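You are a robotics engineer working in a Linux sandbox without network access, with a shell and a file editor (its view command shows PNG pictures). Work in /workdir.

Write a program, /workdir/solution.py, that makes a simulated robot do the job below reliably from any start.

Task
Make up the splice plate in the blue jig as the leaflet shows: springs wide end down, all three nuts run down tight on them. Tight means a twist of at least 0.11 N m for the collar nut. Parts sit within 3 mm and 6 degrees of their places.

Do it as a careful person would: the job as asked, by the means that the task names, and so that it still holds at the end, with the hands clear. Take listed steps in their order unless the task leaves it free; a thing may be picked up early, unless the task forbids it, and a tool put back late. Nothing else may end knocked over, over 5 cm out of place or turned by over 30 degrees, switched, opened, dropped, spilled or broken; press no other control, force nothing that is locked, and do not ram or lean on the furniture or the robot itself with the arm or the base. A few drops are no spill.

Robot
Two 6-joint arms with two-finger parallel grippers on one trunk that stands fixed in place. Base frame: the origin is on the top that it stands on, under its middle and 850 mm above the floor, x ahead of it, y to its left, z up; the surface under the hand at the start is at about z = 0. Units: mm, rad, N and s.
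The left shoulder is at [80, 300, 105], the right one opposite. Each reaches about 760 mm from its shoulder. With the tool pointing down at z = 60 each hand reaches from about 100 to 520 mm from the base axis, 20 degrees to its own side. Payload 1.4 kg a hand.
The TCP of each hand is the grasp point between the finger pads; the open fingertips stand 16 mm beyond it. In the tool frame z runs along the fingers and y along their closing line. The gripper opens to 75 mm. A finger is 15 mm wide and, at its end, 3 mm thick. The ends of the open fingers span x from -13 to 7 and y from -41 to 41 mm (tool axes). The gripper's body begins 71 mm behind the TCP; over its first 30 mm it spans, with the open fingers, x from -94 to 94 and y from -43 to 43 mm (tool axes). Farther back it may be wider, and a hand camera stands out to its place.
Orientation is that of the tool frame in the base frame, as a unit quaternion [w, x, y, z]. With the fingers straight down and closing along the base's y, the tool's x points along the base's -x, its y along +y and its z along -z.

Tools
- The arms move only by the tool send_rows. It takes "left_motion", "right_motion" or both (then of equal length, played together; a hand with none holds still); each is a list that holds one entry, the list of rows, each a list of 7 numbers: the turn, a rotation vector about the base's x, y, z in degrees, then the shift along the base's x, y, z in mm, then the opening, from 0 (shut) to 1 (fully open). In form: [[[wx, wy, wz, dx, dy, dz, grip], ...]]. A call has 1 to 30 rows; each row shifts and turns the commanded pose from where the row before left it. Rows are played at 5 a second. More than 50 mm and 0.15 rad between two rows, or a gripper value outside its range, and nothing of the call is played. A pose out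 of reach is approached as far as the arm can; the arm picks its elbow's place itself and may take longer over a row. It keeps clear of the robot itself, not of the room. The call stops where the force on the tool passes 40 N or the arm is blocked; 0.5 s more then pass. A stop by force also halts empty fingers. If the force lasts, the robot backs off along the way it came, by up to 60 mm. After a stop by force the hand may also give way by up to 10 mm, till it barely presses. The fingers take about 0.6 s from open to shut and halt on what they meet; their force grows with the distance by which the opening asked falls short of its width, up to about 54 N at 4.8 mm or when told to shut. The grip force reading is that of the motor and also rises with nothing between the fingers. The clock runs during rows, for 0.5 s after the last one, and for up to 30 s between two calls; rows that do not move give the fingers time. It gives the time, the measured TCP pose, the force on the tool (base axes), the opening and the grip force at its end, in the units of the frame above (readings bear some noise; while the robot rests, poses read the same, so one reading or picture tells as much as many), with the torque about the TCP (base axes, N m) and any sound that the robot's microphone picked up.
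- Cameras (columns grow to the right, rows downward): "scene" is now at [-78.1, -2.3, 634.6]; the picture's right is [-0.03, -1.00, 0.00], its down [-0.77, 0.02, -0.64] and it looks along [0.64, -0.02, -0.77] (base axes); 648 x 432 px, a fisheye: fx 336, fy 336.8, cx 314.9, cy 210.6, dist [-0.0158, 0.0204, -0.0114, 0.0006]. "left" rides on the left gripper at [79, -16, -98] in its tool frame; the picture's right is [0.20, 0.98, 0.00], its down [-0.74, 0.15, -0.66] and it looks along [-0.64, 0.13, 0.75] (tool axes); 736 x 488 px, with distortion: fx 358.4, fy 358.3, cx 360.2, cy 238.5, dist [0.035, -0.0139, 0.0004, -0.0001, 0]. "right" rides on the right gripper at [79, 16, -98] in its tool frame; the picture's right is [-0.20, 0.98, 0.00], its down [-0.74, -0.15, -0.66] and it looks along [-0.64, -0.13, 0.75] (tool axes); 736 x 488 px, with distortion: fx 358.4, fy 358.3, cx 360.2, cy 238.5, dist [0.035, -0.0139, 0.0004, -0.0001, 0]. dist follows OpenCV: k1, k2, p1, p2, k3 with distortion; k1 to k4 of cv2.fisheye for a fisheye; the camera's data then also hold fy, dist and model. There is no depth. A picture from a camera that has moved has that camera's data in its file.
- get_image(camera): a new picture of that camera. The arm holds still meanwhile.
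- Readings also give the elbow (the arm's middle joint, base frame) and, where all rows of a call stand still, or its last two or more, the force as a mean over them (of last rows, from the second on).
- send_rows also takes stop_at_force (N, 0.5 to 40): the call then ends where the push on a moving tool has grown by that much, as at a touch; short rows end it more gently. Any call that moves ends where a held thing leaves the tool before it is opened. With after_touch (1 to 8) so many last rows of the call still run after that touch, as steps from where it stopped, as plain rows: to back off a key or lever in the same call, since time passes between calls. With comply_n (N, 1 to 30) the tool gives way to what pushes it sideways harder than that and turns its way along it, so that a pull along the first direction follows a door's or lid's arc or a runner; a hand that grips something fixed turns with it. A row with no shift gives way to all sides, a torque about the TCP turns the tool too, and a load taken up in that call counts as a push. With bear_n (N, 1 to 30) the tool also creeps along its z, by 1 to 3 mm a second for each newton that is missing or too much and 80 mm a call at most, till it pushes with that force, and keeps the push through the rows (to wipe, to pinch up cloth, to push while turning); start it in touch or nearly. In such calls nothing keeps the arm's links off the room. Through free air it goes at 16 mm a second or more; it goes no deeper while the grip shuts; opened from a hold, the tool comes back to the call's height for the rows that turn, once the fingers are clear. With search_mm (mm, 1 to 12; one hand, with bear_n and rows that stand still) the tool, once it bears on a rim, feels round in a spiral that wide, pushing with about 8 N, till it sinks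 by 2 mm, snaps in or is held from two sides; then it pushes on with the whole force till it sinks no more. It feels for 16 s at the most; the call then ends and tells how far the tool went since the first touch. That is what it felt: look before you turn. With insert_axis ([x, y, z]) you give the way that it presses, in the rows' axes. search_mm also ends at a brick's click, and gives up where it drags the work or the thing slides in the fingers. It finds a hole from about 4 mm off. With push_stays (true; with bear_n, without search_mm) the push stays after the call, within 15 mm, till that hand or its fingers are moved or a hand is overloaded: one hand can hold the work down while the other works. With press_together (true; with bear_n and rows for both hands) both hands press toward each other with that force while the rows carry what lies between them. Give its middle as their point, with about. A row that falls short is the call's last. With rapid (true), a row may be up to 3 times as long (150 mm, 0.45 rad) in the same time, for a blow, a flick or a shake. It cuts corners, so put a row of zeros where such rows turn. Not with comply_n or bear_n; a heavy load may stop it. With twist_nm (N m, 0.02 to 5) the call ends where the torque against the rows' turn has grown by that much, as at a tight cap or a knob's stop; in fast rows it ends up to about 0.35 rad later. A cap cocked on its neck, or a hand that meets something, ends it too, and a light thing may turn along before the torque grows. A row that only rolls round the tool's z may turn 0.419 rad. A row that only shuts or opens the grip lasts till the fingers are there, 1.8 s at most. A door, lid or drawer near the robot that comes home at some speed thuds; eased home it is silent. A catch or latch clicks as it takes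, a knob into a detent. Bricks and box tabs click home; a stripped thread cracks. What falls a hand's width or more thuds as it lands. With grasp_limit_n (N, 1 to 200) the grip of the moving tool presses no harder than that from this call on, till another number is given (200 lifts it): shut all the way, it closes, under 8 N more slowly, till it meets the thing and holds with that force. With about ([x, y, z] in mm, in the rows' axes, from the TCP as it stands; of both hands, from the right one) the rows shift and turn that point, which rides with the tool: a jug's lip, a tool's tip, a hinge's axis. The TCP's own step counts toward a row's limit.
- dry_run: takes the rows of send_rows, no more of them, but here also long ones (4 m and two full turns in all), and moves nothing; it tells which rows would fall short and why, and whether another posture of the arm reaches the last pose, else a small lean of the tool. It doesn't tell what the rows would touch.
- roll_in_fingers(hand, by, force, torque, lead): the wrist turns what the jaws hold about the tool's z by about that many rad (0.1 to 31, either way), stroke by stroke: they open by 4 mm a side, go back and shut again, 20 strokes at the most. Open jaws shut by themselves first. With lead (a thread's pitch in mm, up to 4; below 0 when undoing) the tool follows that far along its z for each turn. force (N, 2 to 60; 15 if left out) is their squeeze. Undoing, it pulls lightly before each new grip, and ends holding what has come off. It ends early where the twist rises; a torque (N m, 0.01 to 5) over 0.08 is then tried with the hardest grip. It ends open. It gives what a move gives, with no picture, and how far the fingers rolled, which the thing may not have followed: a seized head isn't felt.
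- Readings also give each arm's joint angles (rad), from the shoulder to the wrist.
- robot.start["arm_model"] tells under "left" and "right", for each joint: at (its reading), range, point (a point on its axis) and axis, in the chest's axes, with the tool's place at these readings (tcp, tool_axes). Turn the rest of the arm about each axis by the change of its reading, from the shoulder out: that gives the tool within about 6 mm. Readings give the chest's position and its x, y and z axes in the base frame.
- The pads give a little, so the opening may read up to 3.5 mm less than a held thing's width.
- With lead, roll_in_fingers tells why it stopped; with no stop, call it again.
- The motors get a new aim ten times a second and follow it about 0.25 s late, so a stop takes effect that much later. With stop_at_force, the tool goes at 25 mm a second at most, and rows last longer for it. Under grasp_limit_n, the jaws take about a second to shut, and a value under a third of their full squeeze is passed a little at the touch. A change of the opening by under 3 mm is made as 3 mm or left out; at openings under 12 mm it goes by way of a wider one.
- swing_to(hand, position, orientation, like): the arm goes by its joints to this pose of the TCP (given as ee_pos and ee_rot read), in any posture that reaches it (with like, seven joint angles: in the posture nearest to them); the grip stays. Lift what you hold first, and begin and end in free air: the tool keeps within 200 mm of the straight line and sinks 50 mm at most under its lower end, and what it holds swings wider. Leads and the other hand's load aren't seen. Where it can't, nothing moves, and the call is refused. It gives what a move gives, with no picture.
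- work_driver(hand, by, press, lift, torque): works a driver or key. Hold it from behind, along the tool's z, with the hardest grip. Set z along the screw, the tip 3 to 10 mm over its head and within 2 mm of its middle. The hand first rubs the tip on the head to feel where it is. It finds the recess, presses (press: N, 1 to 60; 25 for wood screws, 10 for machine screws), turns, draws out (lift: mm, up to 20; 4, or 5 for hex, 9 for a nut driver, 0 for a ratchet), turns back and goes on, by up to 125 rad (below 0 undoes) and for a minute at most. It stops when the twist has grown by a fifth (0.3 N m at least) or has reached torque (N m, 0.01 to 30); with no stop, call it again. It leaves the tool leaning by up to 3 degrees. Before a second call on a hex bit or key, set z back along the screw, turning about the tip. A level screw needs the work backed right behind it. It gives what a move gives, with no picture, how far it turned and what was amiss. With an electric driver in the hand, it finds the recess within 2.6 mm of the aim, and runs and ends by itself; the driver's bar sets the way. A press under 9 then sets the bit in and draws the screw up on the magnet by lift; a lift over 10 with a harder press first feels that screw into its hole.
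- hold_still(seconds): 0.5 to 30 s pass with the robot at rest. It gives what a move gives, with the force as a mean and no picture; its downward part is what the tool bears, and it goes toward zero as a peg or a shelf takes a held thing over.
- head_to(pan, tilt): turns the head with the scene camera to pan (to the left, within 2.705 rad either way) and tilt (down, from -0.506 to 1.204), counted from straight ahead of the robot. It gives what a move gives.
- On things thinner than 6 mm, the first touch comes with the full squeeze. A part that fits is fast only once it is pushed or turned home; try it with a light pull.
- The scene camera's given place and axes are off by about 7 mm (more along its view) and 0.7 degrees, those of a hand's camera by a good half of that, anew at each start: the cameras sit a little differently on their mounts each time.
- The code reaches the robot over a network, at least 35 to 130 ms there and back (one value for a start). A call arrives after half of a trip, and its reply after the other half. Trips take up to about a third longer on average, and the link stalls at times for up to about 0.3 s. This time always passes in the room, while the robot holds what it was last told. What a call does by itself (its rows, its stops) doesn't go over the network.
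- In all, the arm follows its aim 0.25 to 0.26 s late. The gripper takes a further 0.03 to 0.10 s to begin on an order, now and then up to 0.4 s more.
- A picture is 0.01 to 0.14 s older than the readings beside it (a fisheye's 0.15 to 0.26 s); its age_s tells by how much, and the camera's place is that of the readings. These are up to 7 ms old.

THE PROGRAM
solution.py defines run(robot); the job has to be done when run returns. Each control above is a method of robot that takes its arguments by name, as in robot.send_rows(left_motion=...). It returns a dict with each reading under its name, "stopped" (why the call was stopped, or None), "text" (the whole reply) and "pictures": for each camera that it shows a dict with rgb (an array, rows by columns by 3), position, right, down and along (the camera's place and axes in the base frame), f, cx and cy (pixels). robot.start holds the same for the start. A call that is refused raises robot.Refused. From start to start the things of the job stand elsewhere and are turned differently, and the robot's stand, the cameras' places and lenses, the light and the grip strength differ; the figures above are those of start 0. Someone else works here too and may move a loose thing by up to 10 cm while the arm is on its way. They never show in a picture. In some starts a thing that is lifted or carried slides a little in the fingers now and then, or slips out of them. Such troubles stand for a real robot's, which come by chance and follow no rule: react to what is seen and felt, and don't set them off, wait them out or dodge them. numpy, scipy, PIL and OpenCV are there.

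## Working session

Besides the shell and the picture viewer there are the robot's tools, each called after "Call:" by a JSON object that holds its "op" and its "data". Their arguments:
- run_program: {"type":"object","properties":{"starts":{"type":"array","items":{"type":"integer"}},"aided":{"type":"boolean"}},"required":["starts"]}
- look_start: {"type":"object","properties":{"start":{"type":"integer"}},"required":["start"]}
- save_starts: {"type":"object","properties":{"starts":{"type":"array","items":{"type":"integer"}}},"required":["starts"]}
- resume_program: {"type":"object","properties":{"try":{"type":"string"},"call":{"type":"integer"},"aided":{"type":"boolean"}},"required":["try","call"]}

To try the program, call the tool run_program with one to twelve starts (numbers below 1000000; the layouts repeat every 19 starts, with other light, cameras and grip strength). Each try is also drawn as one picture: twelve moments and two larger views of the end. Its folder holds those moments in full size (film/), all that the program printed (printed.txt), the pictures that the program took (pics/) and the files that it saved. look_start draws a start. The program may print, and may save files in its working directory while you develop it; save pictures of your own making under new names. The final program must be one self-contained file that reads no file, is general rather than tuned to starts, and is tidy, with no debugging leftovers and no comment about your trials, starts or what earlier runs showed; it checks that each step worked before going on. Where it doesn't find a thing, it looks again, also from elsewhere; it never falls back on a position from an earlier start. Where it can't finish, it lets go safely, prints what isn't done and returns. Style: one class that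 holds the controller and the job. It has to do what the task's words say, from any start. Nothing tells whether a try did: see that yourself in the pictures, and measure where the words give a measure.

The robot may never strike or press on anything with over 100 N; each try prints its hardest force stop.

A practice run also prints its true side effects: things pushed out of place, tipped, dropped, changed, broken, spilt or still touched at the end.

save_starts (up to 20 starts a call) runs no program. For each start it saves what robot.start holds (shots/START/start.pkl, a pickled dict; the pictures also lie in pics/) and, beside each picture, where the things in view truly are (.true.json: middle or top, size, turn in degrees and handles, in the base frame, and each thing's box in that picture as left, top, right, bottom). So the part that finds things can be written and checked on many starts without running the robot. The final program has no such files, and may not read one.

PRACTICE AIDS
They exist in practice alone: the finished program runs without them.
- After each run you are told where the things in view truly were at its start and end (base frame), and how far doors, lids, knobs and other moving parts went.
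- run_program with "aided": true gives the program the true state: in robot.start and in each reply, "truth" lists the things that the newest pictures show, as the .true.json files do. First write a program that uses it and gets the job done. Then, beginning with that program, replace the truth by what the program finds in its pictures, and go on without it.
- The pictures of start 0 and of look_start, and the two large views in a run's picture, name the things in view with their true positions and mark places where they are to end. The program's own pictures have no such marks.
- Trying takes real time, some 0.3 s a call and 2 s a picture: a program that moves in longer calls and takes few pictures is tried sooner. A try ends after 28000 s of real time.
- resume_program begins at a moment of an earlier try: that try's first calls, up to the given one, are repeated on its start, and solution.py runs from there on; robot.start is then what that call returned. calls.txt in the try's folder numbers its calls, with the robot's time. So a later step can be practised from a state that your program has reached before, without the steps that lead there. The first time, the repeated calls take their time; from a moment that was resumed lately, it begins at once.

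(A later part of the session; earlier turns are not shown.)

```bash
cd /workdir; cat src/40_arm.py src/50_job.py src/55_motion.py
```

```text
# ------------------------------------------------------------------------------------------ arm
# Joint angles: azimuth, shoulder, elbow bend, wrist pitch, wrist yaw, roll.

SHOULDER_OUT, SHOULDER_UP, UPPER_ARM, FOREARM, WRIST_LINK = 20.0, 105.0, 264.05, 252.2, 74.0
ELBOW_KINK = np.radians(13.77)
WRIST_IN_TOOL = np.array([-43.0, 0.0, -167.0])
JOINT_LOW = np.radians([-140, -85, 14, -86, -86, -116])
JOINT_HIGH = np.radians([140, 115, 158, 86.5, 86, 116])
DOWN = np.diag([-1.0, 1.0, -1.0])
STILL = np.zeros(6)
TUCKED = np.radians([-19, 95, 78, 0])
TRAVEL_HEIGHT, APPROACH = 100.0, 55.0
STRIDE, PRESS, MOST_LAG, TOUCH = 2.5, 4.0, 6.0, 6.0
SURVEY = ((-40, 130), (-20, 310), (100, 440), (190, 340), (50, 0),
          (-40, -130), (-20, -330), (100, -250), (110, -430), (200, -340))
SWINGS, HEADINGS = (0, 55, -55), range(0, 360, 30)


def arm_points(base, joints):
    """The elbow, the wrist's pitch joint and the wrist's centre."""
    azimuth, shoulder, bend, pitch = joints[:4]
    slopes = shoulder + np.array([0, bend, bend + ELBOW_KINK + pitch])
    lengths = np.array([UPPER_ARM, FOREARM, WRIST_LINK])
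    out = SHOULDER_OUT + np.cumsum(lengths * np.sin(slopes))
    return np.c_[base[0] + out * np.cos(azimuth), base[1] + out * np.sin(azimuth),
                 SHOULDER_UP + np.cumsum(lengths * np.cos(slopes))]


def spin(axis, angle):
    cos, sin, (i, j) = np.cos(angle), np.sin(angle), ((axis + 1) % 3, (axis + 2) % 3)
    matrix = np.eye(3)
    matrix[i, i], matrix[i, j], matrix[j, i], matrix[j, j] = cos, -sin, sin, cos
    return matrix


def tool_pose(base, joints):
    rotation = (spin(2, joints[0]) @ spin(1, joints[1:4].sum() + ELBOW_KINK)
                @ spin(0, joints[4]) @ spin(2, joints[5]))
    return pose_of(arm_points(base, joints)[2] - rotation @ WRIST_IN_TOOL, rotation)


def joints_for(base, pose):
    """The joint angles for a tool pose; beyond reach the elbow comes out straight."""
    wrist = apply(pose, WRIST_IN_TOOL) - [base[0], base[1], SHOULDER_UP]
    azimuth = np.arctan2(wrist[1], wrist[0])
    local = spin(2, -azimuth) @ pose[:3, :3]
    slope = np.arctan2(local[0, 2], local[2, 2]) % (2 * np.pi)
    out = np.hypot(*wrist[:2]) - SHOULDER_OUT - WRIST_LINK * np.sin(slope)
    up = wrist[2] - WRIST_LINK * np.cos(slope)
    bend = np.arccos(np.clip((out ** 2 + up ** 2 - UPPER_ARM ** 2 - FOREARM ** 2) / (2 * UPPER_ARM * FOREARM), -1, 1))
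    shoulder = np.arctan2(out, up) - np.arctan2(FOREARM * np.sin(bend), UPPER_ARM + FOREARM * np.cos(bend))
    return np.array([azimuth, shoulder, bend, slope - shoulder - bend - ELBOW_KINK,
                     np.arcsin(np.clip(-local[1, 2], -1, 1)), np.arctan2(local[1, 0], local[1, 1])])


def pointing(yaw, lean=0.0, sway=0.0):
    """The tool's rotation: fingers down, leaning away from the camera and swayed along their closing line."""
    return spin(2, np.radians(yaw)) @ DOWN @ spin(1, -np.radians(lean)) @ spin(0, np.radians(sway))


def joint_errors(joints, errors):
    """How far the true joint angles are from those read: six offsets, and four joints' sag."""
    slopes = np.cumsum(joints[1:4]) + [0, 0, ELBOW_KINK]
    lever = np.sin(slopes)
    sag = [0, lever[0] + 0.7 * lever[1] - 1, lever[1] - 1 + 0.4 * lever[2], lever[2], np.sin(joints[4]), 0]
    return np.radians(errors[:6] + np.r_[0, errors[6:10], 0] * sag)


ERROR_SIGMAS = np.r_[1.2, 2.0, 2.5, 2.5, 2.0, 3.0, 0.8, 0.8, 0.8, 0.8, 1.5, 1.5, 1.5]


# ------------------------------------------------------------------------------------------ job

class SpliceJob:
    """Drives both arms through the leaflet's steps, checking each with the hand cameras."""

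    def __init__(self, robot):
        self.robot = robot
        self.troubles = (RuntimeError, ValueError, cv2.error, robot.Refused)
        self.reading = robot.start
        self.stand = np.eye(4)
        self.state = np.zeros(3 + 2 * len(ERROR_SIGMAS))
        self.covariance = np.diag(np.r_[12.0, 12.0, 2.0, ERROR_SIGMAS, ERROR_SIGMAS] ** 2)
        self.arms = []
        for index, side in enumerate(('left', 'right')):
            first = 3 + index * len(ERROR_SIGMAS)
            arm = SimpleNamespace(side=side, base=np.array(robot.start['arm_model'][side]['point'][0][:2]),
                                  errors=slice(first, first + len(ERROR_SIGMAS)), trim=np.eye(4), grip=1.0,
                                  calibrated=False, held=None, parked=False, last_view=pose_of(EZ * 999))
            arm.mount = inverse(self.read_pose(arm)) @ camera_pose(robot.start['pictures'][side])
            self.arms.append(arm)
        self.loose, self.fitted, self.lost_at = [], [], None

    # ------------------------------------------------------------------ readings and calibration

    def read_pose(self, arm):
        w, x, y, z = self.reading[f'{arm.side}_ee_rot']
        return pose_of(self.reading[f'{arm.side}_ee_pos'], Rotation.from_quat([x, y, z, w]).as_matrix())

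    def opening(self, arm):
        return self.reading[f'{arm.side}_width']

    def footing(self, state):
        """The robot's base frame within the jig's frame."""
        return pose_of((*state[:2], 0), spin(2, np.radians(state[2]))) @ self.stand

    def modelled(self, arm, joints, state):
        errors = state[arm.errors]
        true = tool_pose(arm.base, joints + joint_errors(joints, errors))
        return self.footing(state) @ true @ pose_of(errors[10:])

    def tool(self, arm):
        """Where the tool truly is."""
        return arm.trim @ self.modelled(arm, joints_for(arm.base, self.read_pose(arm)), self.state)

    def joints_at(self, arm, pose):
        """The joint readings at which the tool truly has this pose."""
        errors = self.state[arm.errors]
        true = joints_for(arm.base, inverse(arm.trim @ self.footing(self.state)) @ pose @ pose_of(-errors[10:]))
        return true - joint_errors(true - joint_errors(true, errors), errors)

    def look(self, arm):
        """Takes a picture with the hand's camera and corrects the arm's model by what is fixed in it."""
        picture = self.robot.get_image(camera=arm.side)['pictures'][arm.side]
        arm.trim = np.eye(4)
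        view = make_view(picture, arm.mount)
        self.mask_gripper(view, self.opening(arm))
        view.arm = arm
        self.register(view)
        arm.last_view = view.tool
        return view

    @staticmethod
    def mask_gripper(view, opening):
        """Marks what the gripper hides in a view whose pose is still that in the tool frame."""
        rail = [(x, y, z) for x in (10, -95) for y in (-opening / 2 - 26, opening / 2 + 26) for z in (-57, -68)]
        solids = [finger_corners(opening, side)[:, i:i + 2].reshape(-1, 3)
                  for side in (-1, 1) for i in range(len(FINGER_Z) - 1)]
        for corners in solids + [rail]:
            cv2.fillConvexPoly(view.clear, cv2.convexHull(project(view, corners).round().astype(np.int32)), 0)
        view.clear = cv2.erode(view.clear, np.ones((9, 9), np.uint8))

    def calibrate_mount(self, arm, pictures):
        """Finds how the camera sits on the hand from pictures of the open fingers; tells whether it did."""
        edges = finger_edges(self.opening(arm))
        views = [make_view(picture, arm.mount) for picture in pictures]
        grain = cv2.GaussianBlur(np.mean([view.grain for view in views], 0), (0, 0), 1.2)
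        right, down, along = arm.mount[:3, :3].T
        _, shift = max((best_shifts(views[0], edges, shift_grid(11, 0.5, (right, down)) + depth * along, grain)[0]
                        for depth in np.arange(-12, 12.1, 3)), key=lambda best: best[0])
        fingers = fit_pose(views, lambda view, pose: placed(pose, edges), pose_of(shift), np.eye(4),
                           spread(5, 5, 5, 0.3, 0.3, 0.3), (4, 3, 2, 2, 2))
        if max(support(view, placed(fingers, edges))[0] for view in views) < 0.4:
            return False
        arm.mount = inverse(fingers) @ arm.mount
        return True

    def register(self, view):
        """Sets the view's pose by the jig and the board in it: one Kalman update of the arm's model."""
        arm = view.arm
        joints = joints_for(arm.base, self.read_pose(arm))
        expected = self.modelled(arm, joints, self.state)
        slopes = np.zeros((6, len(self.state)))
        for index in [0, 1, 2, *range(arm.errors.start, arm.errors.stop)]:
            changed = self.modelled(arm, joints, self.state + 0.01 * np.eye(len(self.state))[index])
            slopes[:, index] = step_between(expected, changed) / 0.01
        doubt = slopes @ self.covariance @ slopes.T + np.diag(np.square([1.0, 1.0, 1.0, 0.3, 0.3, 0.3]))
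        stiffness = np.linalg.inv(doubt)
        view.pose = expected @ arm.mount
        eye, solid = view.pose[:3, 3], self.screen(arm, expected)
        board = unhidden(board_edges(), eye, solid, 300)
        border, fine = unhidden(blue_edges(eye), eye, solid, 60), unhidden(jig_edges(), eye, solid, 60)
        blue, green = blueness(view), greenness(view)
        widest = np.clip(4 * np.sqrt(np.trace(doubt[:3, :3])), 20, 60)
        tool = expected
        for reach in [*np.geomspace(widest, 5, 2 + int(widest / 10)), 3, 2, 2]:
            sets = (((border, blue), (board, green)) if reach > 4 else ((fine, None), (board, None)))
            found = [find_edges(view, edges, reach, shade) for edges, shade in sets]
            found = [(points, distance, -gradient) for points, distance, gradient in found]
            step, information = solve_step(found, tool[:3, 3], stiffness, step_between(expected, tool), reach / 2.5)
            tool = nudged(tool, step)
            view.pose = tool @ arm.mount
        view.anchored = support(view, fine)[0] > 0.4
        if arm.calibrated or view.anchored:
            gain = self.covariance @ slopes.T
            self.state = self.state + gain @ stiffness @ step_between(expected, tool)
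            self.covariance -= gain @ information @ np.linalg.inv(np.eye(6) + doubt @ information) @ gain.T
            arm.trim = tool @ inverse(self.modelled(arm, joints, self.state))
        view.tool = self.tool(arm)
        view.pose = view.tool @ arm.mount
        view.opening = self.opening(arm)

    def screen(self, arm, tool, but=None):
        """The solid of all that is known to hide things from a hand's camera."""
        things = [(thing.kind, thing.pose) for thing in self.fitted if thing is not but]
        if arm.held and arm.held is not but:
            things.append((arm.held.kind, tool @ arm.held.pose))

        def solid(points):
            return np.min([jig_solid(points), leaflet_solid(points) - 4]
                          + [kind.solid(apply(inverse(pose), points)) - 1 for kind, pose in things], 0)
        return solid

    # ------------------------------------------------------------------------------------ motion

    def play(self, arm, steps, **options):
        """Plays steps of the tool in the base frame; tells whether they all ran before a twist ended them."""
        rows = [[*map(float, step[3:]), *map(float, step[:3]), float(arm.grip)] for step in steps]
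        for first in range(0, len(rows), 30):
            self.reading = self.robot.send_rows(**{f'{arm.side}_motion': [rows[first:first + 30]]}, **options)
            stopped = self.reading['stopped']
            if arm.held and (self.opening(arm) < arm.held.width - 6 or 'left the tool' in (stopped or '')):
                name, arm.held, self.lost_at = arm.held.kind.name, None, self.tool(arm)[:3, 3]
                raise RuntimeError(f'the {name} slipped out of the fingers')
            if stopped and 'twist_nm' in options and ('twist' in stopped or 'torque' in stopped):
                return False
            if stopped:
                raise RuntimeError(f'the {arm.side} arm was stopped: {stopped}')
        return True

    def step_to(self, arm, pose):
        return step_between(self.read_pose(arm), tool_pose(arm.base, self.joints_at(arm, pose)))

    def glide(self, arm, pose, pace=20.0, rest=0):
        """Moves the tool straight to a pose, by pace mm a row."""
        step = self.step_to(arm, pose)
        count = int(max(np.linalg.norm(step[:3]) / pace, np.linalg.norm(step[3:]) / min(pace / 2, 8))) + 1
        self.play(arm, [step / count] * count + [STILL] * rest)

    def settle(self, arm, pose, within=0.7, tries=5):
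        """Works off what friction and sag leave between the tool and a pose."""
        for _ in range(tries):
            step = self.step_to(arm, pose)
            miss = max(np.linalg.norm(step[:3] * [1, 1, 0.6]), 1.5 * np.linalg.norm(step[3:]))
            if miss < within:
                break
            if miss > 8:
                self.glide(arm, pose, 8, rest=1)
            else:
                self.play(arm, [step * max(0.55, 1 - 1 / miss), STILL])

    def sweep(self, arm, *poses):
        """Moves through poses with all joints turning evenly."""
        joints, path = joints_for(arm.base, self.read_pose(arm)), []
        for pose in poses:
            goal = self.joints_at(arm, pose)
            path += [tool_pose(arm.base, joints + share * (goal - joints)) for share in np.linspace(0, 1, 61)]
            joints = goal
        steps, last = [], path[0]
        for pose in path:
            step = step_between(last, pose)
            if np.linalg.norm(step[:3]) > 25 or np.linalg.norm(step[3:]) > 4.5 or pose is path[-1]:
                steps.append(step)
                last = pose
        self.play(arm, steps + [STILL])

    def set_opening(self, arm, width, **options):
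        arm.grip = np.clip(width / FULL_OPENING, 0, 1)
        self.play(arm, [STILL] * 3, **options)

    def push(self, arm, way):
        """The force with which the tool presses along a way."""
        return -way @ self.footing(self.state)[:3, :3] @ self.reading[f'{arm.side}_wrist_force']

    def advance(self, arm, goal, way=-EZ, gate=None, free=0.0, press=False):
        """Feels the tool along a way to a pose, and tells how many mm short of it it was stopped.

        The line is held until the gate, that many mm before the goal; from there the parts guide it.
        The strides are longer while more than free mm are left. The push is let off unless it is to press.
        """
        lag, waits, least, heading = 0.0, 0, np.inf, np.r_[way @ self.footing(self.state)[:3, :3], 0, 0, 0]
        left = (goal[:3, 3] - self.tool(arm)[:3, 3]) @ way
        while left > 0.6:
            aside = 0.55 * self.step_to(arm, shifted(goal, -left * way))
            ahead = max(min(STRIDE, 0.85 * left), min(8.0, 0.7 * (left - free)) if free else 0)
            if gate is not None and left - ahead < gate:
                if left > gate - 0.7 and np.linalg.norm(aside[:3]) > 0.35 and waits < 4:
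                    ahead, waits = max(0.0, left - gate - 0.5), waits + 1
                elif left < gate - 3:
                    aside *= 0.3
            self.play(arm, [aside + ahead * heading])
            now = (goal[:3, 3] - self.tool(arm)[:3, 3]) @ way
            lag, left, least = max(0.0, lag + ahead - (left - now)), now, min(least + 0.5, self.push(arm, way))
            if lag > MOST_LAG or (self.push(arm, way) > least + TOUCH and lag > 1):
                if not press:
                    self.play(arm, [-0.8 * lag * heading])
                break
        return left

    def roll(self, arm, start, degrees, pace, sink=0.0, **options):
        """Turns the tool from a pose about the upright through its TCP; tells whether it got all the way."""
        path = [tool_pose(arm.base, self.joints_at(arm, nudged(start, share * np.r_[0, 0, -sink, 0, 0, degrees])))
                for share in np.linspace(0, 1, 2 + int(abs(degrees) / pace))]
        return self.play(arm, [step_between(*pair) for pair in zip(path, path[1:])] + [STILL], **options)
```

```bash
cd /workdir; cat src/60_plan.py src/65_moves.py
```

```text
    # ---------------------------------------------------------------------------------- planning

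    def fixed_room(self, points):
        """How near points come to the leaflet, the jig, the wooden rests, the bench's clutter or the robot."""
        robot = [tube(points - self.base_of(arm), 52, -99, 0, 170) for arm in self.arms]
        return np.min([leaflet_solid(points) - 7, jig_solid(points) - 0.5, rests_solid(points) - 1,
                       clutter_solid(points), *robot])

    def parts_about(self, but):
        """Points on all the parts but one."""
        return np.vstack([EZ * -999] + [points_on(thing) for thing in without(self.loose + self.fitted, but)])

    def ground(self, points):
        """The solid of all that a part may lie on or against."""
        plates = [box(apply(inverse(thing.pose), points), 125, 24, -99, PLATE.height)
                  for thing in self.loose + self.fitted if thing.kind is PLATE]
        feet = [box(points - self.base_of(arm), 42, 105, -99, 99) for arm in self.arms]
        return np.min([fixtures_solid(points), leaflet_solid(points), clutter_solid(points), *plates, *feet], 0)

    def room(self, poses, opening, load=None, but=None):
        """The room that a hand and its load have at these poses, and their height over the board or bench."""
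        cloud = np.array([apply(pose, self.outline(opening, load)) for pose in poses])
        spare, parts = self.fixed_room(cloud), self.parts_about(but)
        for pose in poses:
            near = apply(inverse(pose), parts[np.linalg.norm(parts - pose[:3, 3], axis=1) < 190])
            spare = min(spare, hand_solid(near, opening).min(initial=99) - 1.5)
            if load:
                spare = min(spare, load.kind.solid(apply(inverse(load.pose), near)).min(initial=99))
        return spare, board_solid(cloud).min()

    def strain(self, arm, pose):
        """How awkward a pose is for the arm's joints; infinite beyond their limits."""
        joints = self.joints_at(arm, pose)
        slack = np.degrees(np.minimum(joints - JOINT_LOW, JOINT_HIGH - joints))
        if slack.min() < 0:
            return np.inf
        links = apply(self.footing(self.state), arm_points(arm.base, joints))
        if leaflet_solid(np.vstack([np.linspace(*links[:2], 6), links[2]])).min() < 48:
            return np.inf
        return np.clip(np.array([5, 5, 25, 4, 5, 12]) - slack, 0, None) @ [1, 1, 0.6, 1.5, 1, 0.5]

    def eased(self, arm, pose):
        """The pose, leant outward about the fingertips and drawn in, as far as the arm's joints demand."""
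        for _ in range(12):
            joints = self.joints_at(arm, pose)
            outward, aside, _ = (self.footing(self.state)[:3, :3] @ spin(2, joints[0])).T
            excess = np.degrees(joints[3] - JOINT_HIGH[3]) + 1
            if excess > 0.1:
                pose = backed(nudged(backed(pose, -FINGER_TIP), np.r_[0, 0, 0, -excess * aside]), FINGER_TIP)
            elif joints[2] < JOINT_LOW[2] + 0.03:
                pose = shifted(pose, -5 * outward)
            else:
                break
        return pose

    @staticmethod
    def outline(opening, load):
        """Points on a hand and on its load, in the tool frame."""
        return np.vstack([hand_points(round(opening))] + ([points_on(load)] if load else []))

    def free_way(self, arm, poses):
        """The least room on the way through these poses when the joints turn evenly."""
        joints = [self.joints_at(arm, pose) for pose in poses]
        way = [arm.trim @ self.modelled(arm, angles, self.state) for start, end in zip(joints, joints[1:])
               for angles in np.linspace(start, end, 3 + int(np.abs(end - start).max() / 0.05))[1:-1]]
        return min(self.room(way, max(self.opening(arm), arm.grip * FULL_OPENING), arm.held))

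    def lifted(self, arm, pose):
        """The pose raised till the hand and its load pass over all that stands on the board."""
        bottom = apply(pose, self.outline(self.opening(arm), arm.held))[:, 2].min()
        return self.eased(arm, shifted(pose, EZ * max(0.0, TRAVEL_HEIGHT - bottom)))

    def tucked(self, arm, pose):
        """A pose near the arm's own base, in the same direction and with the same roll."""
        joints = self.joints_at(arm, pose)
        return self.modelled(arm, np.r_[joints[0], TUCKED, joints[5]], self.state)

    def route(self, arm, goal):
        """Takes the hand to a pose in free air, round the leaflet if need be."""
        def ways_out(pose):
            high = self.lifted(arm, pose)
            back = shifted(high, EX * min(0.0, max(-130.0, 10 - high[0, 3])))
            return [[], [high], [high, back], [high, back, self.tucked(arm, back)], [high, self.tucked(arm, high)]]

        if gap(self.tool(arm), goal) > 80:
            arm.trim = np.eye(4)
        start, goal, best = self.tool(arm), self.eased(arm, goal), (-np.inf, None)
        needed = min(self.room([start, goal], self.opening(arm), arm.held))
        needed = min(12.0, needed - 0.2 * abs(needed))
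        for way in sorted((out + back[::-1] for out, back in product(ways_out(start), ways_out(goal))), key=len):
            if best[0] < needed and all(self.strain(arm, pose) < np.inf for pose in way):
                best = max(best, (self.free_way(arm, [start, *way, goal]), way), key=lambda found: found[0])
        if best[0] < min(0.0, needed) - 3:
            raise RuntimeError(f'there is no free way for the {arm.side} arm')
        self.sweep(arm, *best[1], goal)

    def park(self, arm):
        if not arm.parked:
            self.route(arm, self.modelled(arm, np.r_[np.sign(arm.base[1]) * 0.7, TUCKED, 0], self.state))
            arm.parked = True

    def travel(self, arm, goal):
        """Takes the hand to a pose in free air, with the other one out of its way."""
        self.park(*without(self.arms, arm))
        arm.parked = False
        self.route(arm, goal)

    def vantage(self, arm, point, distance, swing=0.0):
        """The cost and the pose of the best view of a point, turned by about swing from straight on."""
        aim = apply(arm.mount, distance * unit(np.array([0, -0.33, 1])))
        ahead = bearing(point - apply(self.footing(self.state), [*arm.base, 0]))
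        best = (np.inf, None)
        for cost, yaw, lean in sorted((abs(yaw - swing) / 10 + abs(lean) / 3, yaw, lean)
                                      for yaw in range(-90, 91, 15) for lean in range(-20, 51, 10)):
            if cost >= best[0]:
                break
            rotation = pointing(ahead + yaw, lean)
            pose = pose_of(point - rotation @ aim, rotation)
            cost += self.strain(arm, pose)
            sight = np.linspace(point, apply(pose, arm.mount[:3, 3]), 20)
            if cost < best[0] and leaflet_solid(sight).min() > 5:
                if apply(pose, hand_points(FULL_OPENING))[:, 2].min() > 75 and self.room([pose], FULL_OPENING)[0] > 12:
                    best = (cost, pose)
        return best

    # ------------------------------------------------------------------------------ getting ready

    def find_jig(self):
        """Draws both hands back and finds the jig with the head's camera."""
        for arm in self.arms:
            pose = self.read_pose(arm)
            joints = joints_for(arm.base, pose)
            self.glide(arm, shifted(pose, EX * min(0.0, 240 - pose[0, 3])), 30)
            self.sweep(arm, tool_pose(arm.base, np.r_[np.sign(arm.base[1]) * 0.7, TUCKED, joints[5]]))
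            arm.parked = True
        best = (0.0, None)
        for pan in (0.2, 0.8, -0.5):
            self.reading = self.robot.head_to(pan=pan, tilt=0.9)
            self.reading = self.robot.hold_still(seconds=0.5)
            picture = self.robot.get_image(camera='scene')['pictures']['scene']
            best = max(best, jig_in(make_view(picture, camera_pose(picture))), key=lambda found: found[0])
            if best[0] > 0.45:
                break
        if best[0] < 0.15:
            raise RuntimeError('the jig was not found')
        self.stand = inverse(best[1])

    def calibrate(self, arm):
        """Learns how the camera sits on the hand and how far the joints' readings are off."""
        pictures, mounted, good = [self.robot.start['pictures'][arm.side]], False, 0
        near = np.clip(self.base_of(arm)[1], -80, 80)
        for y, distance, swing in ((near / 2, 270, 0), (near, 230, 55), (near, 230, -55), (0, 240, 0), (near, 300, 25)):
            _, pose = self.vantage(arm, np.array([0, y, JIG_TOP]), distance, swing)
            if pose is not None and good < 3:
                if not mounted:
                    pictures.append(self.robot.get_image(camera=arm.side)['pictures'][arm.side])
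                    mounted = self.calibrate_mount(arm, pictures)
                self.travel(arm, pose)
                good += self.look(arm).anchored
                arm.calibrated = mounted and good > 0

    # ------------------------------------------------------------------------------ finding parts

    def missing(self, least_match):
        """The kinds of which not all parts are set in, or known with this match and likely to be real."""
        known = self.fitted + [thing for thing in self.loose if thing.match > least_match and thing.failures < 3]
        return [kind for kind in STEPS if sum(thing.kind is kind for thing in known) < kind.count]

    def note(self, thing):
        """Keeps a thing that was seen, unless something that is better known has its place."""
        if thing.match > FAINT and not any(clash(thing, other) for other in self.fitted):
            rivals = [other for other in self.loose if clash(thing, other)]
            if thing.match > best_of(rivals).match:
                thing.failures = max([other.failures for other in rivals], default=0)
                self.loose = [other for other in self.loose if not clash(thing, other)] + [thing]

    def quiet(self, view, but=None):
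        """The view without the fixtures and without the parts that are surely known, but for one."""
        things = self.fitted + [thing for thing in without(self.loose, but) if thing.match > SURE]
        plates = [placed(thing.pose, plate_edges(EZ)) for thing in things if thing.kind is PLATE]
        return hushed(view, np.vstack([fixture_edges(), *plates]),
                      [thing for thing in things if thing.kind is not PLATE])

    def scan(self, view):
        """Notes the loose parts that a picture shows."""
        if PLATE in self.missing(0.7):
            self.note(find_plate(view))
        kinds, tried = without(self.missing(np.inf), PLATE), [EZ * 999]
        for _ in range(14):
            rest = self.quiet(view)
            spots = [spot for spot in busy_spots(rest) if np.linalg.norm(spot - tried, axis=1).min() > 18]
            if not spots:
                break
            tried.append(spots[0])
            thing = recognise(rest, spots[0], kinds, self.ground)
            if thing.kind and in_sight(view, project(view, points_on(thing))).mean() > 0.93:
                self.note(thing)

    def inspect_point(self, point, distance, swing=0.0):
        """A picture of a point from the hand that sees it best, or None."""
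        views = [(*self.vantage(arm, point, distance, swing), arm) for arm in self.working()]
        _, pose, arm = min(views, key=lambda view: view[0] + 3 * view[2].parked)
        if pose is None:
            return None
        arm.grip = 1.0
        self.travel(arm, pose)
        return self.look(arm)

    def search(self, kinds, least_match, swings=SWINGS):
        """Looks over the board, first where a part was lost, until all of these kinds are known with this match."""
        points = np.array([(x, y, 20.0) for x, y in (*SURVEY, *product(range(-110, 280, 40), range(-480, 481, 40)))])
        points = points[leaflet_solid(points) > 10]
        if self.lost_at is not None:
            points = points[np.linalg.norm(points - self.lost_at, axis=1).argsort()]
        self.lost_at = None
        for swing in swings:
            unseen = points
            while len(unseen) and any(kind in kinds for kind in self.missing(least_match)):
                view, unseen = self.inspect_point(unseen[0], 270, swing), unseen[1:]
                if view:
                    self.scan(view)
                    unseen = unseen[~well_seen(view, unseen)]

    # ---------------------------------------------------------------------------- choosing a move

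    def awkwardness(self, arm, pose, opening, thing):
        """The cost of having the hand at a pose by a thing; infinite where it cannot be there."""
        cost = self.strain(arm, pose)
        if cost == np.inf:
            return cost
        spare, ground = self.room([pose], opening, but=thing)
        return cost + 1.5 * max(0.0, 7 - spare) if min(spare, ground) > 0 else np.inf

    def grips(self, thing, most_lean=180):
        """The grips that the arms can take on a loose thing, the easiest first."""
        kind, up, tilt, found = thing.kind, thing.pose[2, :3], lean_of(thing.pose), []
        level_line = bearing(up) if 8 < tilt < 172 else 0.0
        for way in kind.holds:
            down, depth = -EZ, way.depth
            if tilt > 60:
                down, depth = -up, min(depth, apply(thing.pose, EZ * way.level)[2] - lowest(kind, thing.pose) - 0.6)
            for yaw, lean in product(np.arange(0, 360, way.step) + level_line * (way.step < 20),
                                     [lean for lean in way.leans if abs(lean) <= most_lean]):
                rotation = pointing(yaw, lean)
                (_, across, along), (x, _, z) = up @ rotation, down @ rotation
                if along < -0.6 and abs(across) < 0.33 and z > 0.3:
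                    bite = min(way.bite, (depth - max(FINGER_NEAR * x, FINGER_FAR[-1] * x)) / z)
                    pose = pose_of(EZ * way.level - rotation[:, 2] * (FINGER_TIP - bite), rotation)
                    cost = way.cost + np.degrees(np.arccos(min(-along, 1))) / 5 + 25 * abs(across)
                    if tilt < 60:
                        # The camera sees a bolt's head best when the fingers close along it.
                        cost += abs(lean) / 12 + 5 * rotation[1, 1] ** 2 if kind is BOLT else abs(lean) / 4
                    for arm in self.working():
                        total = cost + self.detour(arm, thing.pose @ pose)
                        found += [SimpleNamespace(arm=arm, pose=pose, hold=way, yaw=yaw, lean=lean, taking=None,
                                                  opening=way.width + spare, cost=total + extra)
                                  for spare, extra in ((19, 0), (11, 4))]
        return sorted(found, key=lambda grip: grip.cost)

    def detour(self, arm, pose):
        """The cost of turning a hand that is already near to this pose; the most for one that is not."""
        step = step_between(arm.last_view, pose)
        return 6.0 if np.linalg.norm(step[:3]) > 90 else min(6.0, np.linalg.norm(step[3:]) / 4)

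    def best_move(self, thing, grips, goals_for):
        """Of the grips the one that is best both to take and to reach one of its goals with; or None."""
        best, onward = (np.inf, None), {}
        for grip in grips:
            if grip.cost >= best[0]:
                break
            if grip.taking is None:
                pose = thing.pose @ grip.pose
                grip.taking = self.strain(grip.arm, backed(pose, 25)) / 2
                grip.taking += self.awkwardness(grip.arm, pose, grip.opening, thing) if grip.taking < np.inf else 0
            key = (grip.arm.side, id(grip.hold), grip.lean, round(grip.yaw) % thing.kind.repeat)
            if grip.cost + grip.taking < best[0]:
                if key not in onward:
                    onward[key], _ = self.best_goal(grip.arm, thing, inverse(grip.pose), goals_for(grip),
                                                    grip.hold.width + 11)
                best = min(best, (grip.cost + grip.taking + onward[key], grip), key=lambda found: found[0])
        return best[1] and SimpleNamespace(grip=best[1], goals=goals_for(best[1]), direct=False)

    def best_goal(self, arm, thing, held, goals, opening):
        """Of the poses for a part that is held so, the cost of the best and that pose."""
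        best = (np.inf, None)
        for cost, goal in goals:
            pose = goal @ inverse(held)
            if cost < best[0] and pose[2, 2] < -0.5:
                roll = self.joints_at(arm, pose)[5]
                cost += self.strain(arm, shifted(pose, EZ * 12)) / 2 + abs(roll + (1.6 if thing.kind is NUT else 0))
                if cost < best[0]:
                    cost += self.awkwardness(arm, pose, opening, thing)
                best = min(best, (cost, goal), key=lambda found: found[0])
        return best

    @staticmethod
    def seats(kind, place):
        """The like poses of a part as it enters its place, each with its cost."""
        height = max(kind.seat, kind.mouth - 20) + 3
        return [(0.0, pose_of((0, place, height), turn(EZ, yaw + 90))) for yaw in range(0, 360, kind.repeat)]

    def direct_move(self, thing, place):
        """The best move that takes an upright thing straight to a place, or None."""
        kind = thing.kind
        arms = [self.nearest_arm(EY * place)] if kind is NUT else self.arms
        grips = [grip for grip in self.grips(thing, kind.most_lean)
                 if grip.hold.width == kind.holds[0].width and any(grip.arm is arm for arm in arms)]
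        return self.best_move(thing, grips, lambda _: self.seats(kind, place))

    def relay_spots(self, thing, place):
        """Free points on the board from which a part can be taken straight to a place, each with its cost."""
        arm, now = self.nearest_arm(EY * place), thing.pose
        base, parts, spots = self.base_of(arm), self.parts_about(thing), []
        for x, y in product((-66, -20, 30, 190), range(-390, 391, 30)):
            spot = np.array([x, y, BOARD_TOP])
            distance = np.linalg.norm(spot - now[:3, 3])
            spare = min(self.fixed_room(spot + shift_grid(20, 10) + [0, 0, 9]),
                        np.linalg.norm(parts[:, :2] - spot[:2], axis=1).min() - 30)
            if spare > 6 and np.linalg.norm(spot - base) > 170 and (distance > 25 or lean_of(now) > 8):
                strain = self.strain(arm, pose_of(spot + [0, 0, 22], pointing(bearing(spot - base))))
                thing.pose = pose_of(spot)
                if strain < np.inf and self.direct_move(thing, place):
                    spots.append((strain + max(0.0, 25 - spare) / 2 + distance / 60, spot))
                thing.pose = now
        return sorted(spots, key=lambda spot: spot[0])

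    def working(self):
        return [arm for arm in self.arms if arm.calibrated]

    def nearest_arm(self, point):
        return min(self.working(), key=lambda arm: np.linalg.norm(point - self.base_of(arm)))

    def base_of(self, arm):
        return apply(self.footing(self.state), [*arm.base, 0])

    def lay_goals(self, kind, grip, tilts, spots, headings=HEADINGS):
        """Poses on the spots for a gripped part, tilted about the fingers' closing line toward the headings."""
        goals, base = [], self.base_of(grip.arm)
        for (cost, spot), tilt in product([spot for spot in spots if np.linalg.norm(spot[1] - base) < 440][:4], tilts):
            rotation = turn(EY, tilt) @ turn(EZ, -grip.yaw)
            drop = lowest(kind, pose_of((0, 0, 0), rotation))
            for heading in headings:
                pose = pose_of((0, 0, -drop), turn(EZ, heading + 180 * (tilt < 0)) @ rotation)
                goals.append((cost + abs(tilt) / 4, shifted(pose, spot - middle(kind, pose) * [1, 1, 0])))
        return sorted(goals, key=lambda goal: goal[0])

    def stand_up(self, thing, grips, spots):
        """The best move that leaves a thing upright on one of the spots, or None."""
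        kind = thing.kind
        return self.best_move(thing, grips, lambda grip: self.lay_goals(kind, grip, kind.rights_from, spots))

    def turn_over(self, thing, grips, spots):
        """A move that leaves a thing on its side, where and how it can then be stood up; or None."""
        kind, now, tilts = thing.kind, thing.pose, (thing.kind.side, -thing.kind.side)
        for spot, heading in product(spots[:12:2], range(0, 360, 45)):
            move = self.best_move(thing, grips, lambda grip: self.lay_goals(kind, grip, tilts, [spot], [heading]))
            if move:
                thing.pose = move.goals[0][1]
                onward = self.stand_up(thing, self.grips(thing), spots)
                thing.pose = now
                if onward and onward.grip.taking < 12:
                    return move
        return None

    def plan(self, thing, place):
        """The next move for a loose thing: into the jig if it can, else to where it lies better; or None."""
        kind = thing.kind
        move = (lean_of(thing.pose) < 8 or kind in (PLATE, WASHER)) and self.direct_move(thing, place)
        if move:
            move.direct = True
        elif kind is not PLATE:
            grips, spots = self.grips(thing), self.relay_spots(thing, place)
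            move = self.stand_up(thing, grips, spots) or (kind.side and self.turn_over(thing, grips, spots))
        return move
```

```bash
cd /workdir; cat src/70_measure.py src/75_handle.py src/80_nuts.py src/85_job.py
```

```text
    # --------------------------------------------------------------------------------- measuring

    @staticmethod
    def refit(view, thing):
        """A loose thing fitted anew, near to where and how it was last seen."""
        kind, upright = thing.kind, lean_of(thing.pose) < 8
        if kind is PLATE or not upright:
            poses = [nudged(thing.pose, np.r_[0, 0, 0, 0, 0, yaw]) for yaw in (-4, 0, 4)]
        else:
            poses = [pose_of(thing.pose[:3, 3], rotation) for rotation in kind.attitudes[0]]
        tilt = 0.7 if upright else 4
        return best_fit(view, kind, poses, shift_grid(13, 1), (3, 3, 2, tilt, tilt, 15))

    def locate(self, view, thing, doubt=False):
        """Measures a loose thing in a close picture; in doubt, also how it may lie otherwise."""
        kind, on_jig = thing.kind, jig_solid(np.r_[thing.pose[:2, 3], BOARD_TOP]) < 0
        rest = view if kind is PLATE or on_jig else self.quiet(view, thing)
        best = self.refit(rest, thing)
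        if (doubt or best.match < SURE) and best.match < (FAIR if on_jig else 0.75):
            other = (find_plate(view) if kind is PLATE else
                     recognise(self.quiet(view, thing), middle(kind, thing.pose), [kind], self.ground, 16))
            best = other if other.match > best.match - 0.04 * doubt else best
        if best.match < FAINT:
            self.loose, self.lost_at = without(self.loose, thing), thing.pose[:3, 3]
            self.scan(view)
            raise RuntimeError(f'the {kind.name} is no longer where it was seen')
        thing.pose, thing.match = best.pose, best.match

    def check_load(self, view):
        """Measures how the held part lies in the fingers, in which it may have slid or swung."""
        arm, tool = view.arm, view.tool
        kind, pose = arm.held.kind, tool @ arm.held.pose
        bare = SimpleNamespace(**{**vars(view), 'clear': np.ones_like(view.clear)})
        others = self.screen(arm, tool, arm.held)

        def screen(points):
            return np.minimum(finger_solid(apply(inverse(tool), points), view.opening) - 0.8, others(points))

        across, pad = tool[:3, 1], backed(tool, 3 - FINGER_TIP)
        down = unit(-EZ + across[2] * across)
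        axes = np.array([np.cross(across, down), across, down]).T
        sigmas = (2, 0.5, 1.5, 0.7, 2.5, 4 if kind in (BOLT, SPRING) else 0.7)
        depths, yaws, aside = (range(-6, 25, 3), (-20, 0, 20), 2.8) if kind is BOLT else (range(-6, 10, 3), [0], 7)
        best = refined(bare, kind, pose, sigmas, screen, axes)
        for pitches, margin in (([0], 0.04), ([-4, 4] if kind is PLATE else [-14, 14], 0.07)):
            starts = [nudged(pad, np.r_[depth * down, pitch * across]) @ inverse(pad) @ pose
                      @ pose_of(rotation=turn(EZ, yaw)) for depth, pitch, yaw in product(depths, pitches, yaws)]
            other = best_fit(bare, kind, starts, shift_grid(aside, 0.7, [axes[:, 0]]), sigmas, screen, axes)
            best = other if other.match > max(best.match + margin, FAINT) else best
        arm.held.match = best.match
        if best.match > 0.25:
            arm.held.pose = inverse(tool) @ best.pose

    def check_bolt(self, view, place):
        """Measures where the tip of the bolt at a place is, by what shows of it above the other parts."""
        bolt, *above = [thing for thing in self.fitted if thing.place == place or thing.kind is PLATE]
        top = max(thing.kind.seat + thing.kind.height for thing in above)
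        others = self.screen(view.arm, view.tool, bolt)
        upright = pose_of((*bolt.pose[:2, 3], BOLT.seat), turn(EZ, 90))
        fit = refined(view, BOLT, upright, (1.2, 1.2, 0.3, 0.3, 0.3, 2),
                      lambda points: np.minimum(others(points), points[..., 2] - top - 1))
        if fit.match > 0.3:
            bolt.pose = fit.pose
        return apply(bolt.pose, EZ * BOLT.height)[:2]

    def check_seat(self, view, kind, place):
        """The part of this kind as a picture shows it at a place: on its seat, or stuck on its way there."""
        screen, rotations = self.screen(view.arm, view.tool), [turn(EZ, 90)]
        if kind in (SPRING, NUT):
            rotations = kind.attitudes[0]
        heights = np.arange(kind.seat, NUT_DOWN - 1, -2.5) if kind is NUT else [kind.seat]
        poses = [pose_of((0, place, height), rotation) for height, rotation in product(heights, rotations)]
        sigmas = (2, 2, 1.5 if kind is NUT else 0.3, 0.7, 0.7, 15 if len(rotations) > 1 else 2)
        seated = best_fit(view, kind, poses, shift_grid(2 if kind in (BOLT, NUT) else 5, 0.7), sigmas, screen)
        if kind is not BOLT:
            return seated
        poses = [nudged(pose_of((0, place, height), turn(EZ, 90)), np.r_[0, 0, 0, turn_step])
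                 for height, turn_step in product((FRAME_TOP - 4, FRAME_TOP), shift_grid(20, 10))]
        stuck = best_fit(view, kind, poses, shift_grid(4, 1), (2, 2, 1, 4, 4, 6), screen)
        return stuck if stuck.match > seated.match + 0.06 else seated

    def inspect_place(self, kind, place, seen=NOTHING):
        """The best sight of a part of this kind at a place, from as many sides as it takes."""
        for swing in SWINGS:
            view = seen.match < FAIR and self.inspect_point(np.array([0, place, kind.seat + 10]), 190, swing)
            if view:
                seen = best_of([seen, self.check_seat(view, kind, place)])
        return seen

    # ---------------------------------------------------------------------------------- handling

    def approach(self, thing, place):
        """Brings a hand over a loose thing and measures it; returns the move that is planned for it."""
        for visit in range(5):
            move = self.plan(thing, place)
            if move:
                arm, above = move.grip.arm, backed(thing.pose @ move.grip.pose, APPROACH)
                step = step_between(self.tool(arm), self.eased(arm, above))
                arm.grip = min(1.0, move.grip.opening / FULL_OPENING)
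                if visit and np.linalg.norm(step[:3]) < 20 and np.linalg.norm(step[3:]) < 12:
                    return move
                self.travel(arm, above)
                view = self.look(arm)
            else:
                view = visit < 2 and self.inspect_point(middle(thing.kind, thing.pose), 210, SWINGS[visit])
            if not view:
                break
            self.locate(view, thing, doubt=visit == 0)
        raise RuntimeError(f'the {thing.kind.name} cannot be gripped where it lies')

    def take(self, thing, grip):
        """Closes the hand on a loose thing that it is over."""
        arm, kind, before = grip.arm, thing.kind, thing.pose
        self.glide(arm, backed(before @ grip.pose, kind.height - grip.hold.level + grip.hold.bite + 6), 8, rest=1)
        self.locate(self.look(arm), thing)
        goal = pose_of(middle(kind, thing.pose) - middle(kind, before)) @ before @ grip.pose
        beyond = 3.5 if grip.hold.bite < 3 else 0.0
        if self.advance(arm, backed(goal, -beyond), goal[:3, 2], free=4 + beyond) > 8:
            raise RuntimeError(f'the fingers met something on their way to the {kind.name}')
        held = inverse(self.tool(arm)) @ thing.pose
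        held[1, 3] -= apply(held, EZ * grip.hold.level)[1]
        self.set_opening(arm, 0, grasp_limit_n=kind.squeeze)
        if abs(self.opening(arm) - grip.hold.width) > 3.5:
            raise RuntimeError(f'the fingers closed badly on the {kind.name}')
        yaw = bearing(thing.pose[:3, 0])
        arm.held = SimpleNamespace(kind=kind, pose=held, width=self.opening(arm), grip=grip, home=thing.pose,
                                   facing=turn(EZ, yaw - wrapped(yaw - 90, kind.repeat)), failures=thing.failures)
        self.loose = without(self.loose, thing)

    def lift(self, arm, height=30.0):
        self.glide(arm, self.eased(arm, shifted(self.tool(arm), EZ * height)), 6)

    def withdraw(self, arm, wider=14.0):
        """Opens the fingers and draws the hand back along them."""
        self.set_opening(arm, self.opening(arm) + wider)
        self.glide(arm, backed(self.tool(arm), 25), 6)
        self.glide(arm, self.eased(arm, backed(self.tool(arm), APPROACH - 25)), 10, rest=1)

    def let_go(self, arm):
        """Leaves the held thing where it is, among the loose ones, and returns it."""
        thing, arm.held = arm.held, None
        thing.pose, thing.match = self.tool(arm) @ thing.pose, 1.0
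        self.loose.append(thing)
        self.withdraw(arm)
        return thing

    def lay_down(self, arm, goals):
        """Sets the held part down at the best of these poses, else where it came from."""
        self.check_load(self.look(arm))
        _, goal = self.best_goal(arm, arm.held, arm.held.pose, goals, self.opening(arm) + 12)
        goal = arm.held.home if goal is None else goal
        self.travel(arm, shifted(goal, EZ * 40) @ inverse(arm.held.pose))
        self.check_load(self.look(arm))
        self.glide(arm, shifted(goal, EZ * 14) @ inverse(arm.held.pose), 8)
        for _ in range(3):
            if self.advance(arm, shifted(goal, EZ * -12) @ inverse(arm.held.pose)) < 18:
                break
        thing = self.let_go(arm)
        self.locate(self.look(arm), thing, doubt=True)

    @staticmethod
    def over(arm, spot, height):
        """The tool's pose that holds its part upright over a spot, with its underside at a height."""
        return pose_of((*spot, height), arm.held.facing) @ inverse(arm.held.pose)

    def underside(self, arm):
        return (self.tool(arm) @ arm.held.pose)[2, 3]

    def wriggle(self, arm):
        """Presses the held part lightly, and circles and twists it, so that it slips off a rim that it sticks on."""
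        start, share = self.underside(arm), np.linspace(0, 1, 25)
        swell, angle, zero = np.sin(np.pi * share), 4 * np.pi * share, np.zeros(25)
        path = np.c_[2.8 * swell * np.cos(angle), 2.8 * swell * np.sin(angle), -PRESS * np.minimum(1, 5 * share),
                     zero, zero, arm.held.kind.twist * swell * np.sin(1.5 * angle)]
        self.play(arm, [*np.diff(path, axis=0), STILL])
        self.play(arm, [np.r_[0, 0, 0.8 * max(0.0, PRESS + self.underside(arm) - start), 0, 0, 0]])

    def enter(self, arm, place):
        """Brings the held part over its place and feels it into the pocket or onto the bolt."""
        kind, spot = arm.held.kind, (0, place)
        _, seat = self.best_goal(arm, arm.held, arm.held.pose, self.seats(kind, place), self.opening(arm) + 12)
        if seat is None:
            raise RuntimeError(f'the {kind.name} lies awkwardly in the fingers')
        arm.held.facing = seat[:3, :3]
        self.travel(arm, self.over(arm, spot, kind.mouth + 32))
        view = self.look(arm)
        self.check_load(view)
        if kind not in (BOLT, PLATE):
            spot = self.check_bolt(view, place)
        for aim in np.add(spot, ((0, 0), (0, 0), (1.5, 0), (-1.5, 0), (0, 1.5), (0, -1.5))):
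            self.advance(arm, self.over(arm, aim, kind.mouth + 7), free=3)
            self.check_load(self.look(arm))
            inside = self.over(arm, aim, kind.mouth - 6)
            if self.advance(arm, inside, gate=7.5, press=kind is NUT) > 2 and kind is not NUT:
                self.wriggle(arm)
                self.advance(arm, inside, gate=np.inf)
            if self.underside(arm) < entry_height(kind):
                return
            self.glide(arm, self.over(arm, aim, kind.mouth + 16), 6)
        raise RuntimeError(f'the {kind.name} does not enter its place')

    def lower(self, arm, place):
        """Brings a part that has entered its place down on the middle of its seat."""
        kind, spot = arm.held.kind, (0, place)
        gate = np.inf if kind in (BOLT, PLATE) else None
        if kind is not BOLT:
            self.advance(arm, self.over(arm, spot, kind.seat + 7), gate=gate, free=3)
            self.check_load(self.look(arm))
            self.settle(arm, self.over(arm, spot, max(self.underside(arm), kind.seat + 4)), 0.6, 4)
        for allowance in (3, 4.5, 4.5):
            self.advance(arm, self.over(arm, spot, kind.seat - 10), gate=gate)
            # The fingertips reach below a washer, and touch the plate before it does.
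            bottom = apply(self.tool(arm), EZ * FINGER_TIP)[2] if kind is WASHER else self.underside(arm)
            if bottom < kind.seat + allowance:
                if kind is BOLT:
                    self.settle(arm, self.over(arm, spot, bottom + 0.4), 0.6, 4)
                return
            if gate:
                self.wriggle(arm)
        raise RuntimeError(f'the {kind.name} does not go down to its seat')

    def release(self, arm, place):
        """Lets go of a part on its seat, and measures how it sits there."""
        thing = self.let_go(arm)
        kind = thing.kind
        seen = self.inspect_place(kind, place, self.check_seat(self.look(arm), kind, place))
        if seen.match > FAINT:
            thing.pose = seen.pose
        elif kind is BOLT:
            self.loose, self.lost_at = without(self.loose, thing), thing.pose[:3, 3]
            raise RuntimeError('the bolt has not stayed in its pocket')
        else:
            thing.pose[2, 3] = kind.seat
        return thing

    # ------------------------------------------------------------------------- running nuts down

    def stroke_limits(self, arm, place):
        """The highest and the lowest yaw of the tool between which the arm can turn a nut at a place."""
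        spot = np.array([0, place, BOLT_TOP + 15])
        yaws = bearing(spot - self.base_of(arm)) + np.arange(-140, 141, 2)
        runs = groupby(yaws, lambda yaw: self.strain(arm, pose_of(spot, pointing(yaw))) < np.inf)
        longest = max((list(run) for free, run in runs if free), key=len)
        return longest[-1] - 2, longest[0] + 2

    def check_nut(self, view, nut, place):
        """Measures a nut on its bolt."""
        poses = [pose_of((0, place, nut.pose[2, 3] + rise), rotation)
                 for rotation, rise in product(NUT.attitudes[0], (-1.5, 1.5))]
        fit = best_fit(view, NUT, poses, shift_grid(2.5, 0.7), (1, 1, 2, 0.7, 0.7, 15))
        if fit.match < FAINT:
            raise RuntimeError('the nut is no longer on its bolt')
        nut.pose = fit.pose

    def regrip(self, arm, nut, place, yaw, highest, squeeze):
        """Opens the fingers, goes back from a yaw as far as the arm can, and grips the nut's flats at a new yaw."""
        def over(heading):
            flats = NUT.holds[0]
            return pose_of(apply(nut.pose, EZ * flats.level) + EZ * (FINGER_TIP - flats.bite), pointing(heading))

        def on_flats(heading):
            return min(highest, heading - wrapped(heading - bearing(nut.pose[:3, 0]), NUT.repeat))

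        self.set_opening(arm, 36)
        start = on_flats(highest - 18)
        self.roll(arm, over(yaw), start - yaw, 16)
        self.check_nut(self.look(arm), nut, place)
        start = on_flats(start)
        self.settle(arm, over(start), 1.0, 3)
        self.set_opening(arm, 0, grasp_limit_n=squeeze)
        if abs(self.opening(arm) - NUT.holds[0].width) > 3.5:
            raise RuntimeError('the fingers closed badly on the nut')
        return start

    def run_down(self, arm, place):
        """Screws the held nut down, stroke by stroke, until it is down and resists a slow turn as well."""
        def yaw_near(expected):
            return expected + wrapped(bearing(-self.tool(arm)[:3, 0]) - expected)

        highest, lowest_yaw = self.stroke_limits(arm, place)
        nut, arm.held = arm.held, None
        nut.pose = self.tool(arm) @ nut.pose
        self.lost_at = nut.pose[:3, 3]
        yaw, run, stalls = yaw_near((highest + lowest_yaw) / 2), 0.0, 0
        for _ in range(24):
            degrees = max(lowest_yaw - yaw, -60 if stalls else -360)
            sink = -degrees / 360 * THREAD_LEAD + (1.5 if 0 < run < 700 else 0)
            ran = self.roll(arm, self.tool(arm), degrees, 4 if stalls else 16, sink, twist_nm=TIGHT)
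            turned, stalls = yaw_near(yaw + degrees / 2) - yaw, 0 if ran else stalls + 1
            nut.pose, run = nudged(nut.pose, np.r_[0, 0, turned / 360 * THREAD_LEAD, 0, 0, turned]), run - turned
            if stalls >= 2 and (run > 1500 or nut.pose[2, 3] < NUT_DOWN + 3):
                self.withdraw(arm)
                self.lost_at = None
                return nut
            yaw = self.regrip(arm, nut, place, yaw + turned, highest, 40 if stalls else 15)
        raise RuntimeError('the nut does not run down')

    # ----------------------------------------------------------------------------------- the job

    def next_part(self, kind, place):
        """The loose part to go on with: one that is at the place already, else the most promising."""
        def candidates():
            return [thing for thing in self.loose if thing.kind is kind]

        def away(thing):
            return np.linalg.norm(thing.pose[:2, 3] - (0, place)) > 25

        if self.lost_at is not None and np.linalg.norm(self.lost_at[:2] - (0, place)) < 60:
            seen = self.inspect_place(kind, place)
            if seen.match > FAIR:
                self.loose.append(seen)
        if self.lost_at is not None or all(thing.failures == 3 for thing in candidates()):
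            self.search([kind], FAINT)
        if not candidates():
            raise RuntimeError(f'no {kind.name} was found')
        return min(candidates(), key=lambda thing: (away(thing), thing.failures, thing.match < FAIR, -thing.pose[1, 3]))

    def attempt(self, kind, place):
        """Moves one part of a kind toward its place; tells whether it now sits there."""
        thing = self.next_part(kind, place)
        if not sits(thing, place):
            thing.failures += 1
            move = self.approach(thing, place)
            arm, entered = move.grip.arm, has_entered(thing, place)
            self.take(thing, move.grip)
            if not move.direct:
                arm.held.failures -= 2
                self.lift(arm)
                self.lay_down(arm, move.goals)
                return False
            if not entered:
                self.lift(arm)
                self.enter(arm, place)
            if kind is NUT:
                thing = self.run_down(arm, place)
            else:
                self.lower(arm, place)
                thing = self.release(arm, place)
                if not sits(thing, place):
                    return False
        thing.place = place
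        self.loose = [other for other in self.loose if not clash(thing, other)]
        self.fitted.append(thing)
        return True

    def recover(self, place):
        """After trouble, sets down what a hand still holds and draws the hands up."""
        for arm in self.arms:
            if arm.held:
                kind, goals = arm.held.kind, []
                self.glide(arm, self.lifted(arm, self.tool(arm)), 8)
                if kind is not PLATE:
                    spots = self.relay_spots(SimpleNamespace(kind=kind, pose=arm.held.home), place)
                    goals = self.lay_goals(kind, arm.held.grip, kind.rights_from, spots)
                self.lay_down(arm, goals)
            elif not arm.parked and self.tool(arm)[2, 3] < TRAVEL_HEIGHT + 10:
                self.withdraw(arm, 12 if arm.grip == 0 else 0)

    def fit(self, kind, place):
        """Gets one part to its place, in spite of troubles on the way."""
        trouble = None
        for _ in range(14):
            try:
                if trouble:
                    self.recover(place)
                trouble = None
                if self.attempt(kind, place):
                    return
            except self.troubles as error:
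                trouble = error
        raise RuntimeError(trouble or f'the {kind.name} does not come to sit at its place')

    def stand_clear(self):
        """Leaves both hands empty and away from the work."""
        with suppress(*self.troubles):
            self.recover(0.0)
        for arm in self.arms:
            with suppress(*self.troubles):
                if arm.held:
                    self.advance(arm, shifted(self.tool(arm), -EZ * self.tool(arm)[2, 3]))
                    self.let_go(arm)
                self.park(arm)

    def work(self):
        """Does the whole job, and says how it ended."""
        try:
            self.find_jig()
            for arm in self.arms:
                self.calibrate(arm)
            if not self.working():
                raise RuntimeError('neither hand camera finds the jig')
            self.search(STEPS, FAIR, swings=[0])
            for kind in STEPS:
                for place in POCKETS if kind.count > 1 else [0.0]:
                    self.fit(kind, place)
        except self.troubles as error:
            print(f'Stopped, as {error}.')
        self.stand_clear()
        undone = [(kind, kind.count - sum(thing.kind is kind for thing in self.fitted)) for kind in STEPS]
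        if any(count for _, count in undone):
            print('Not fitted:', ', '.join(f'{count} x {kind.name}' for kind, count in undone if count))
        else:
            print('The splice plate is made up and its three nuts are tight.')


def run(robot):
    SpliceJob(robot).work()
```

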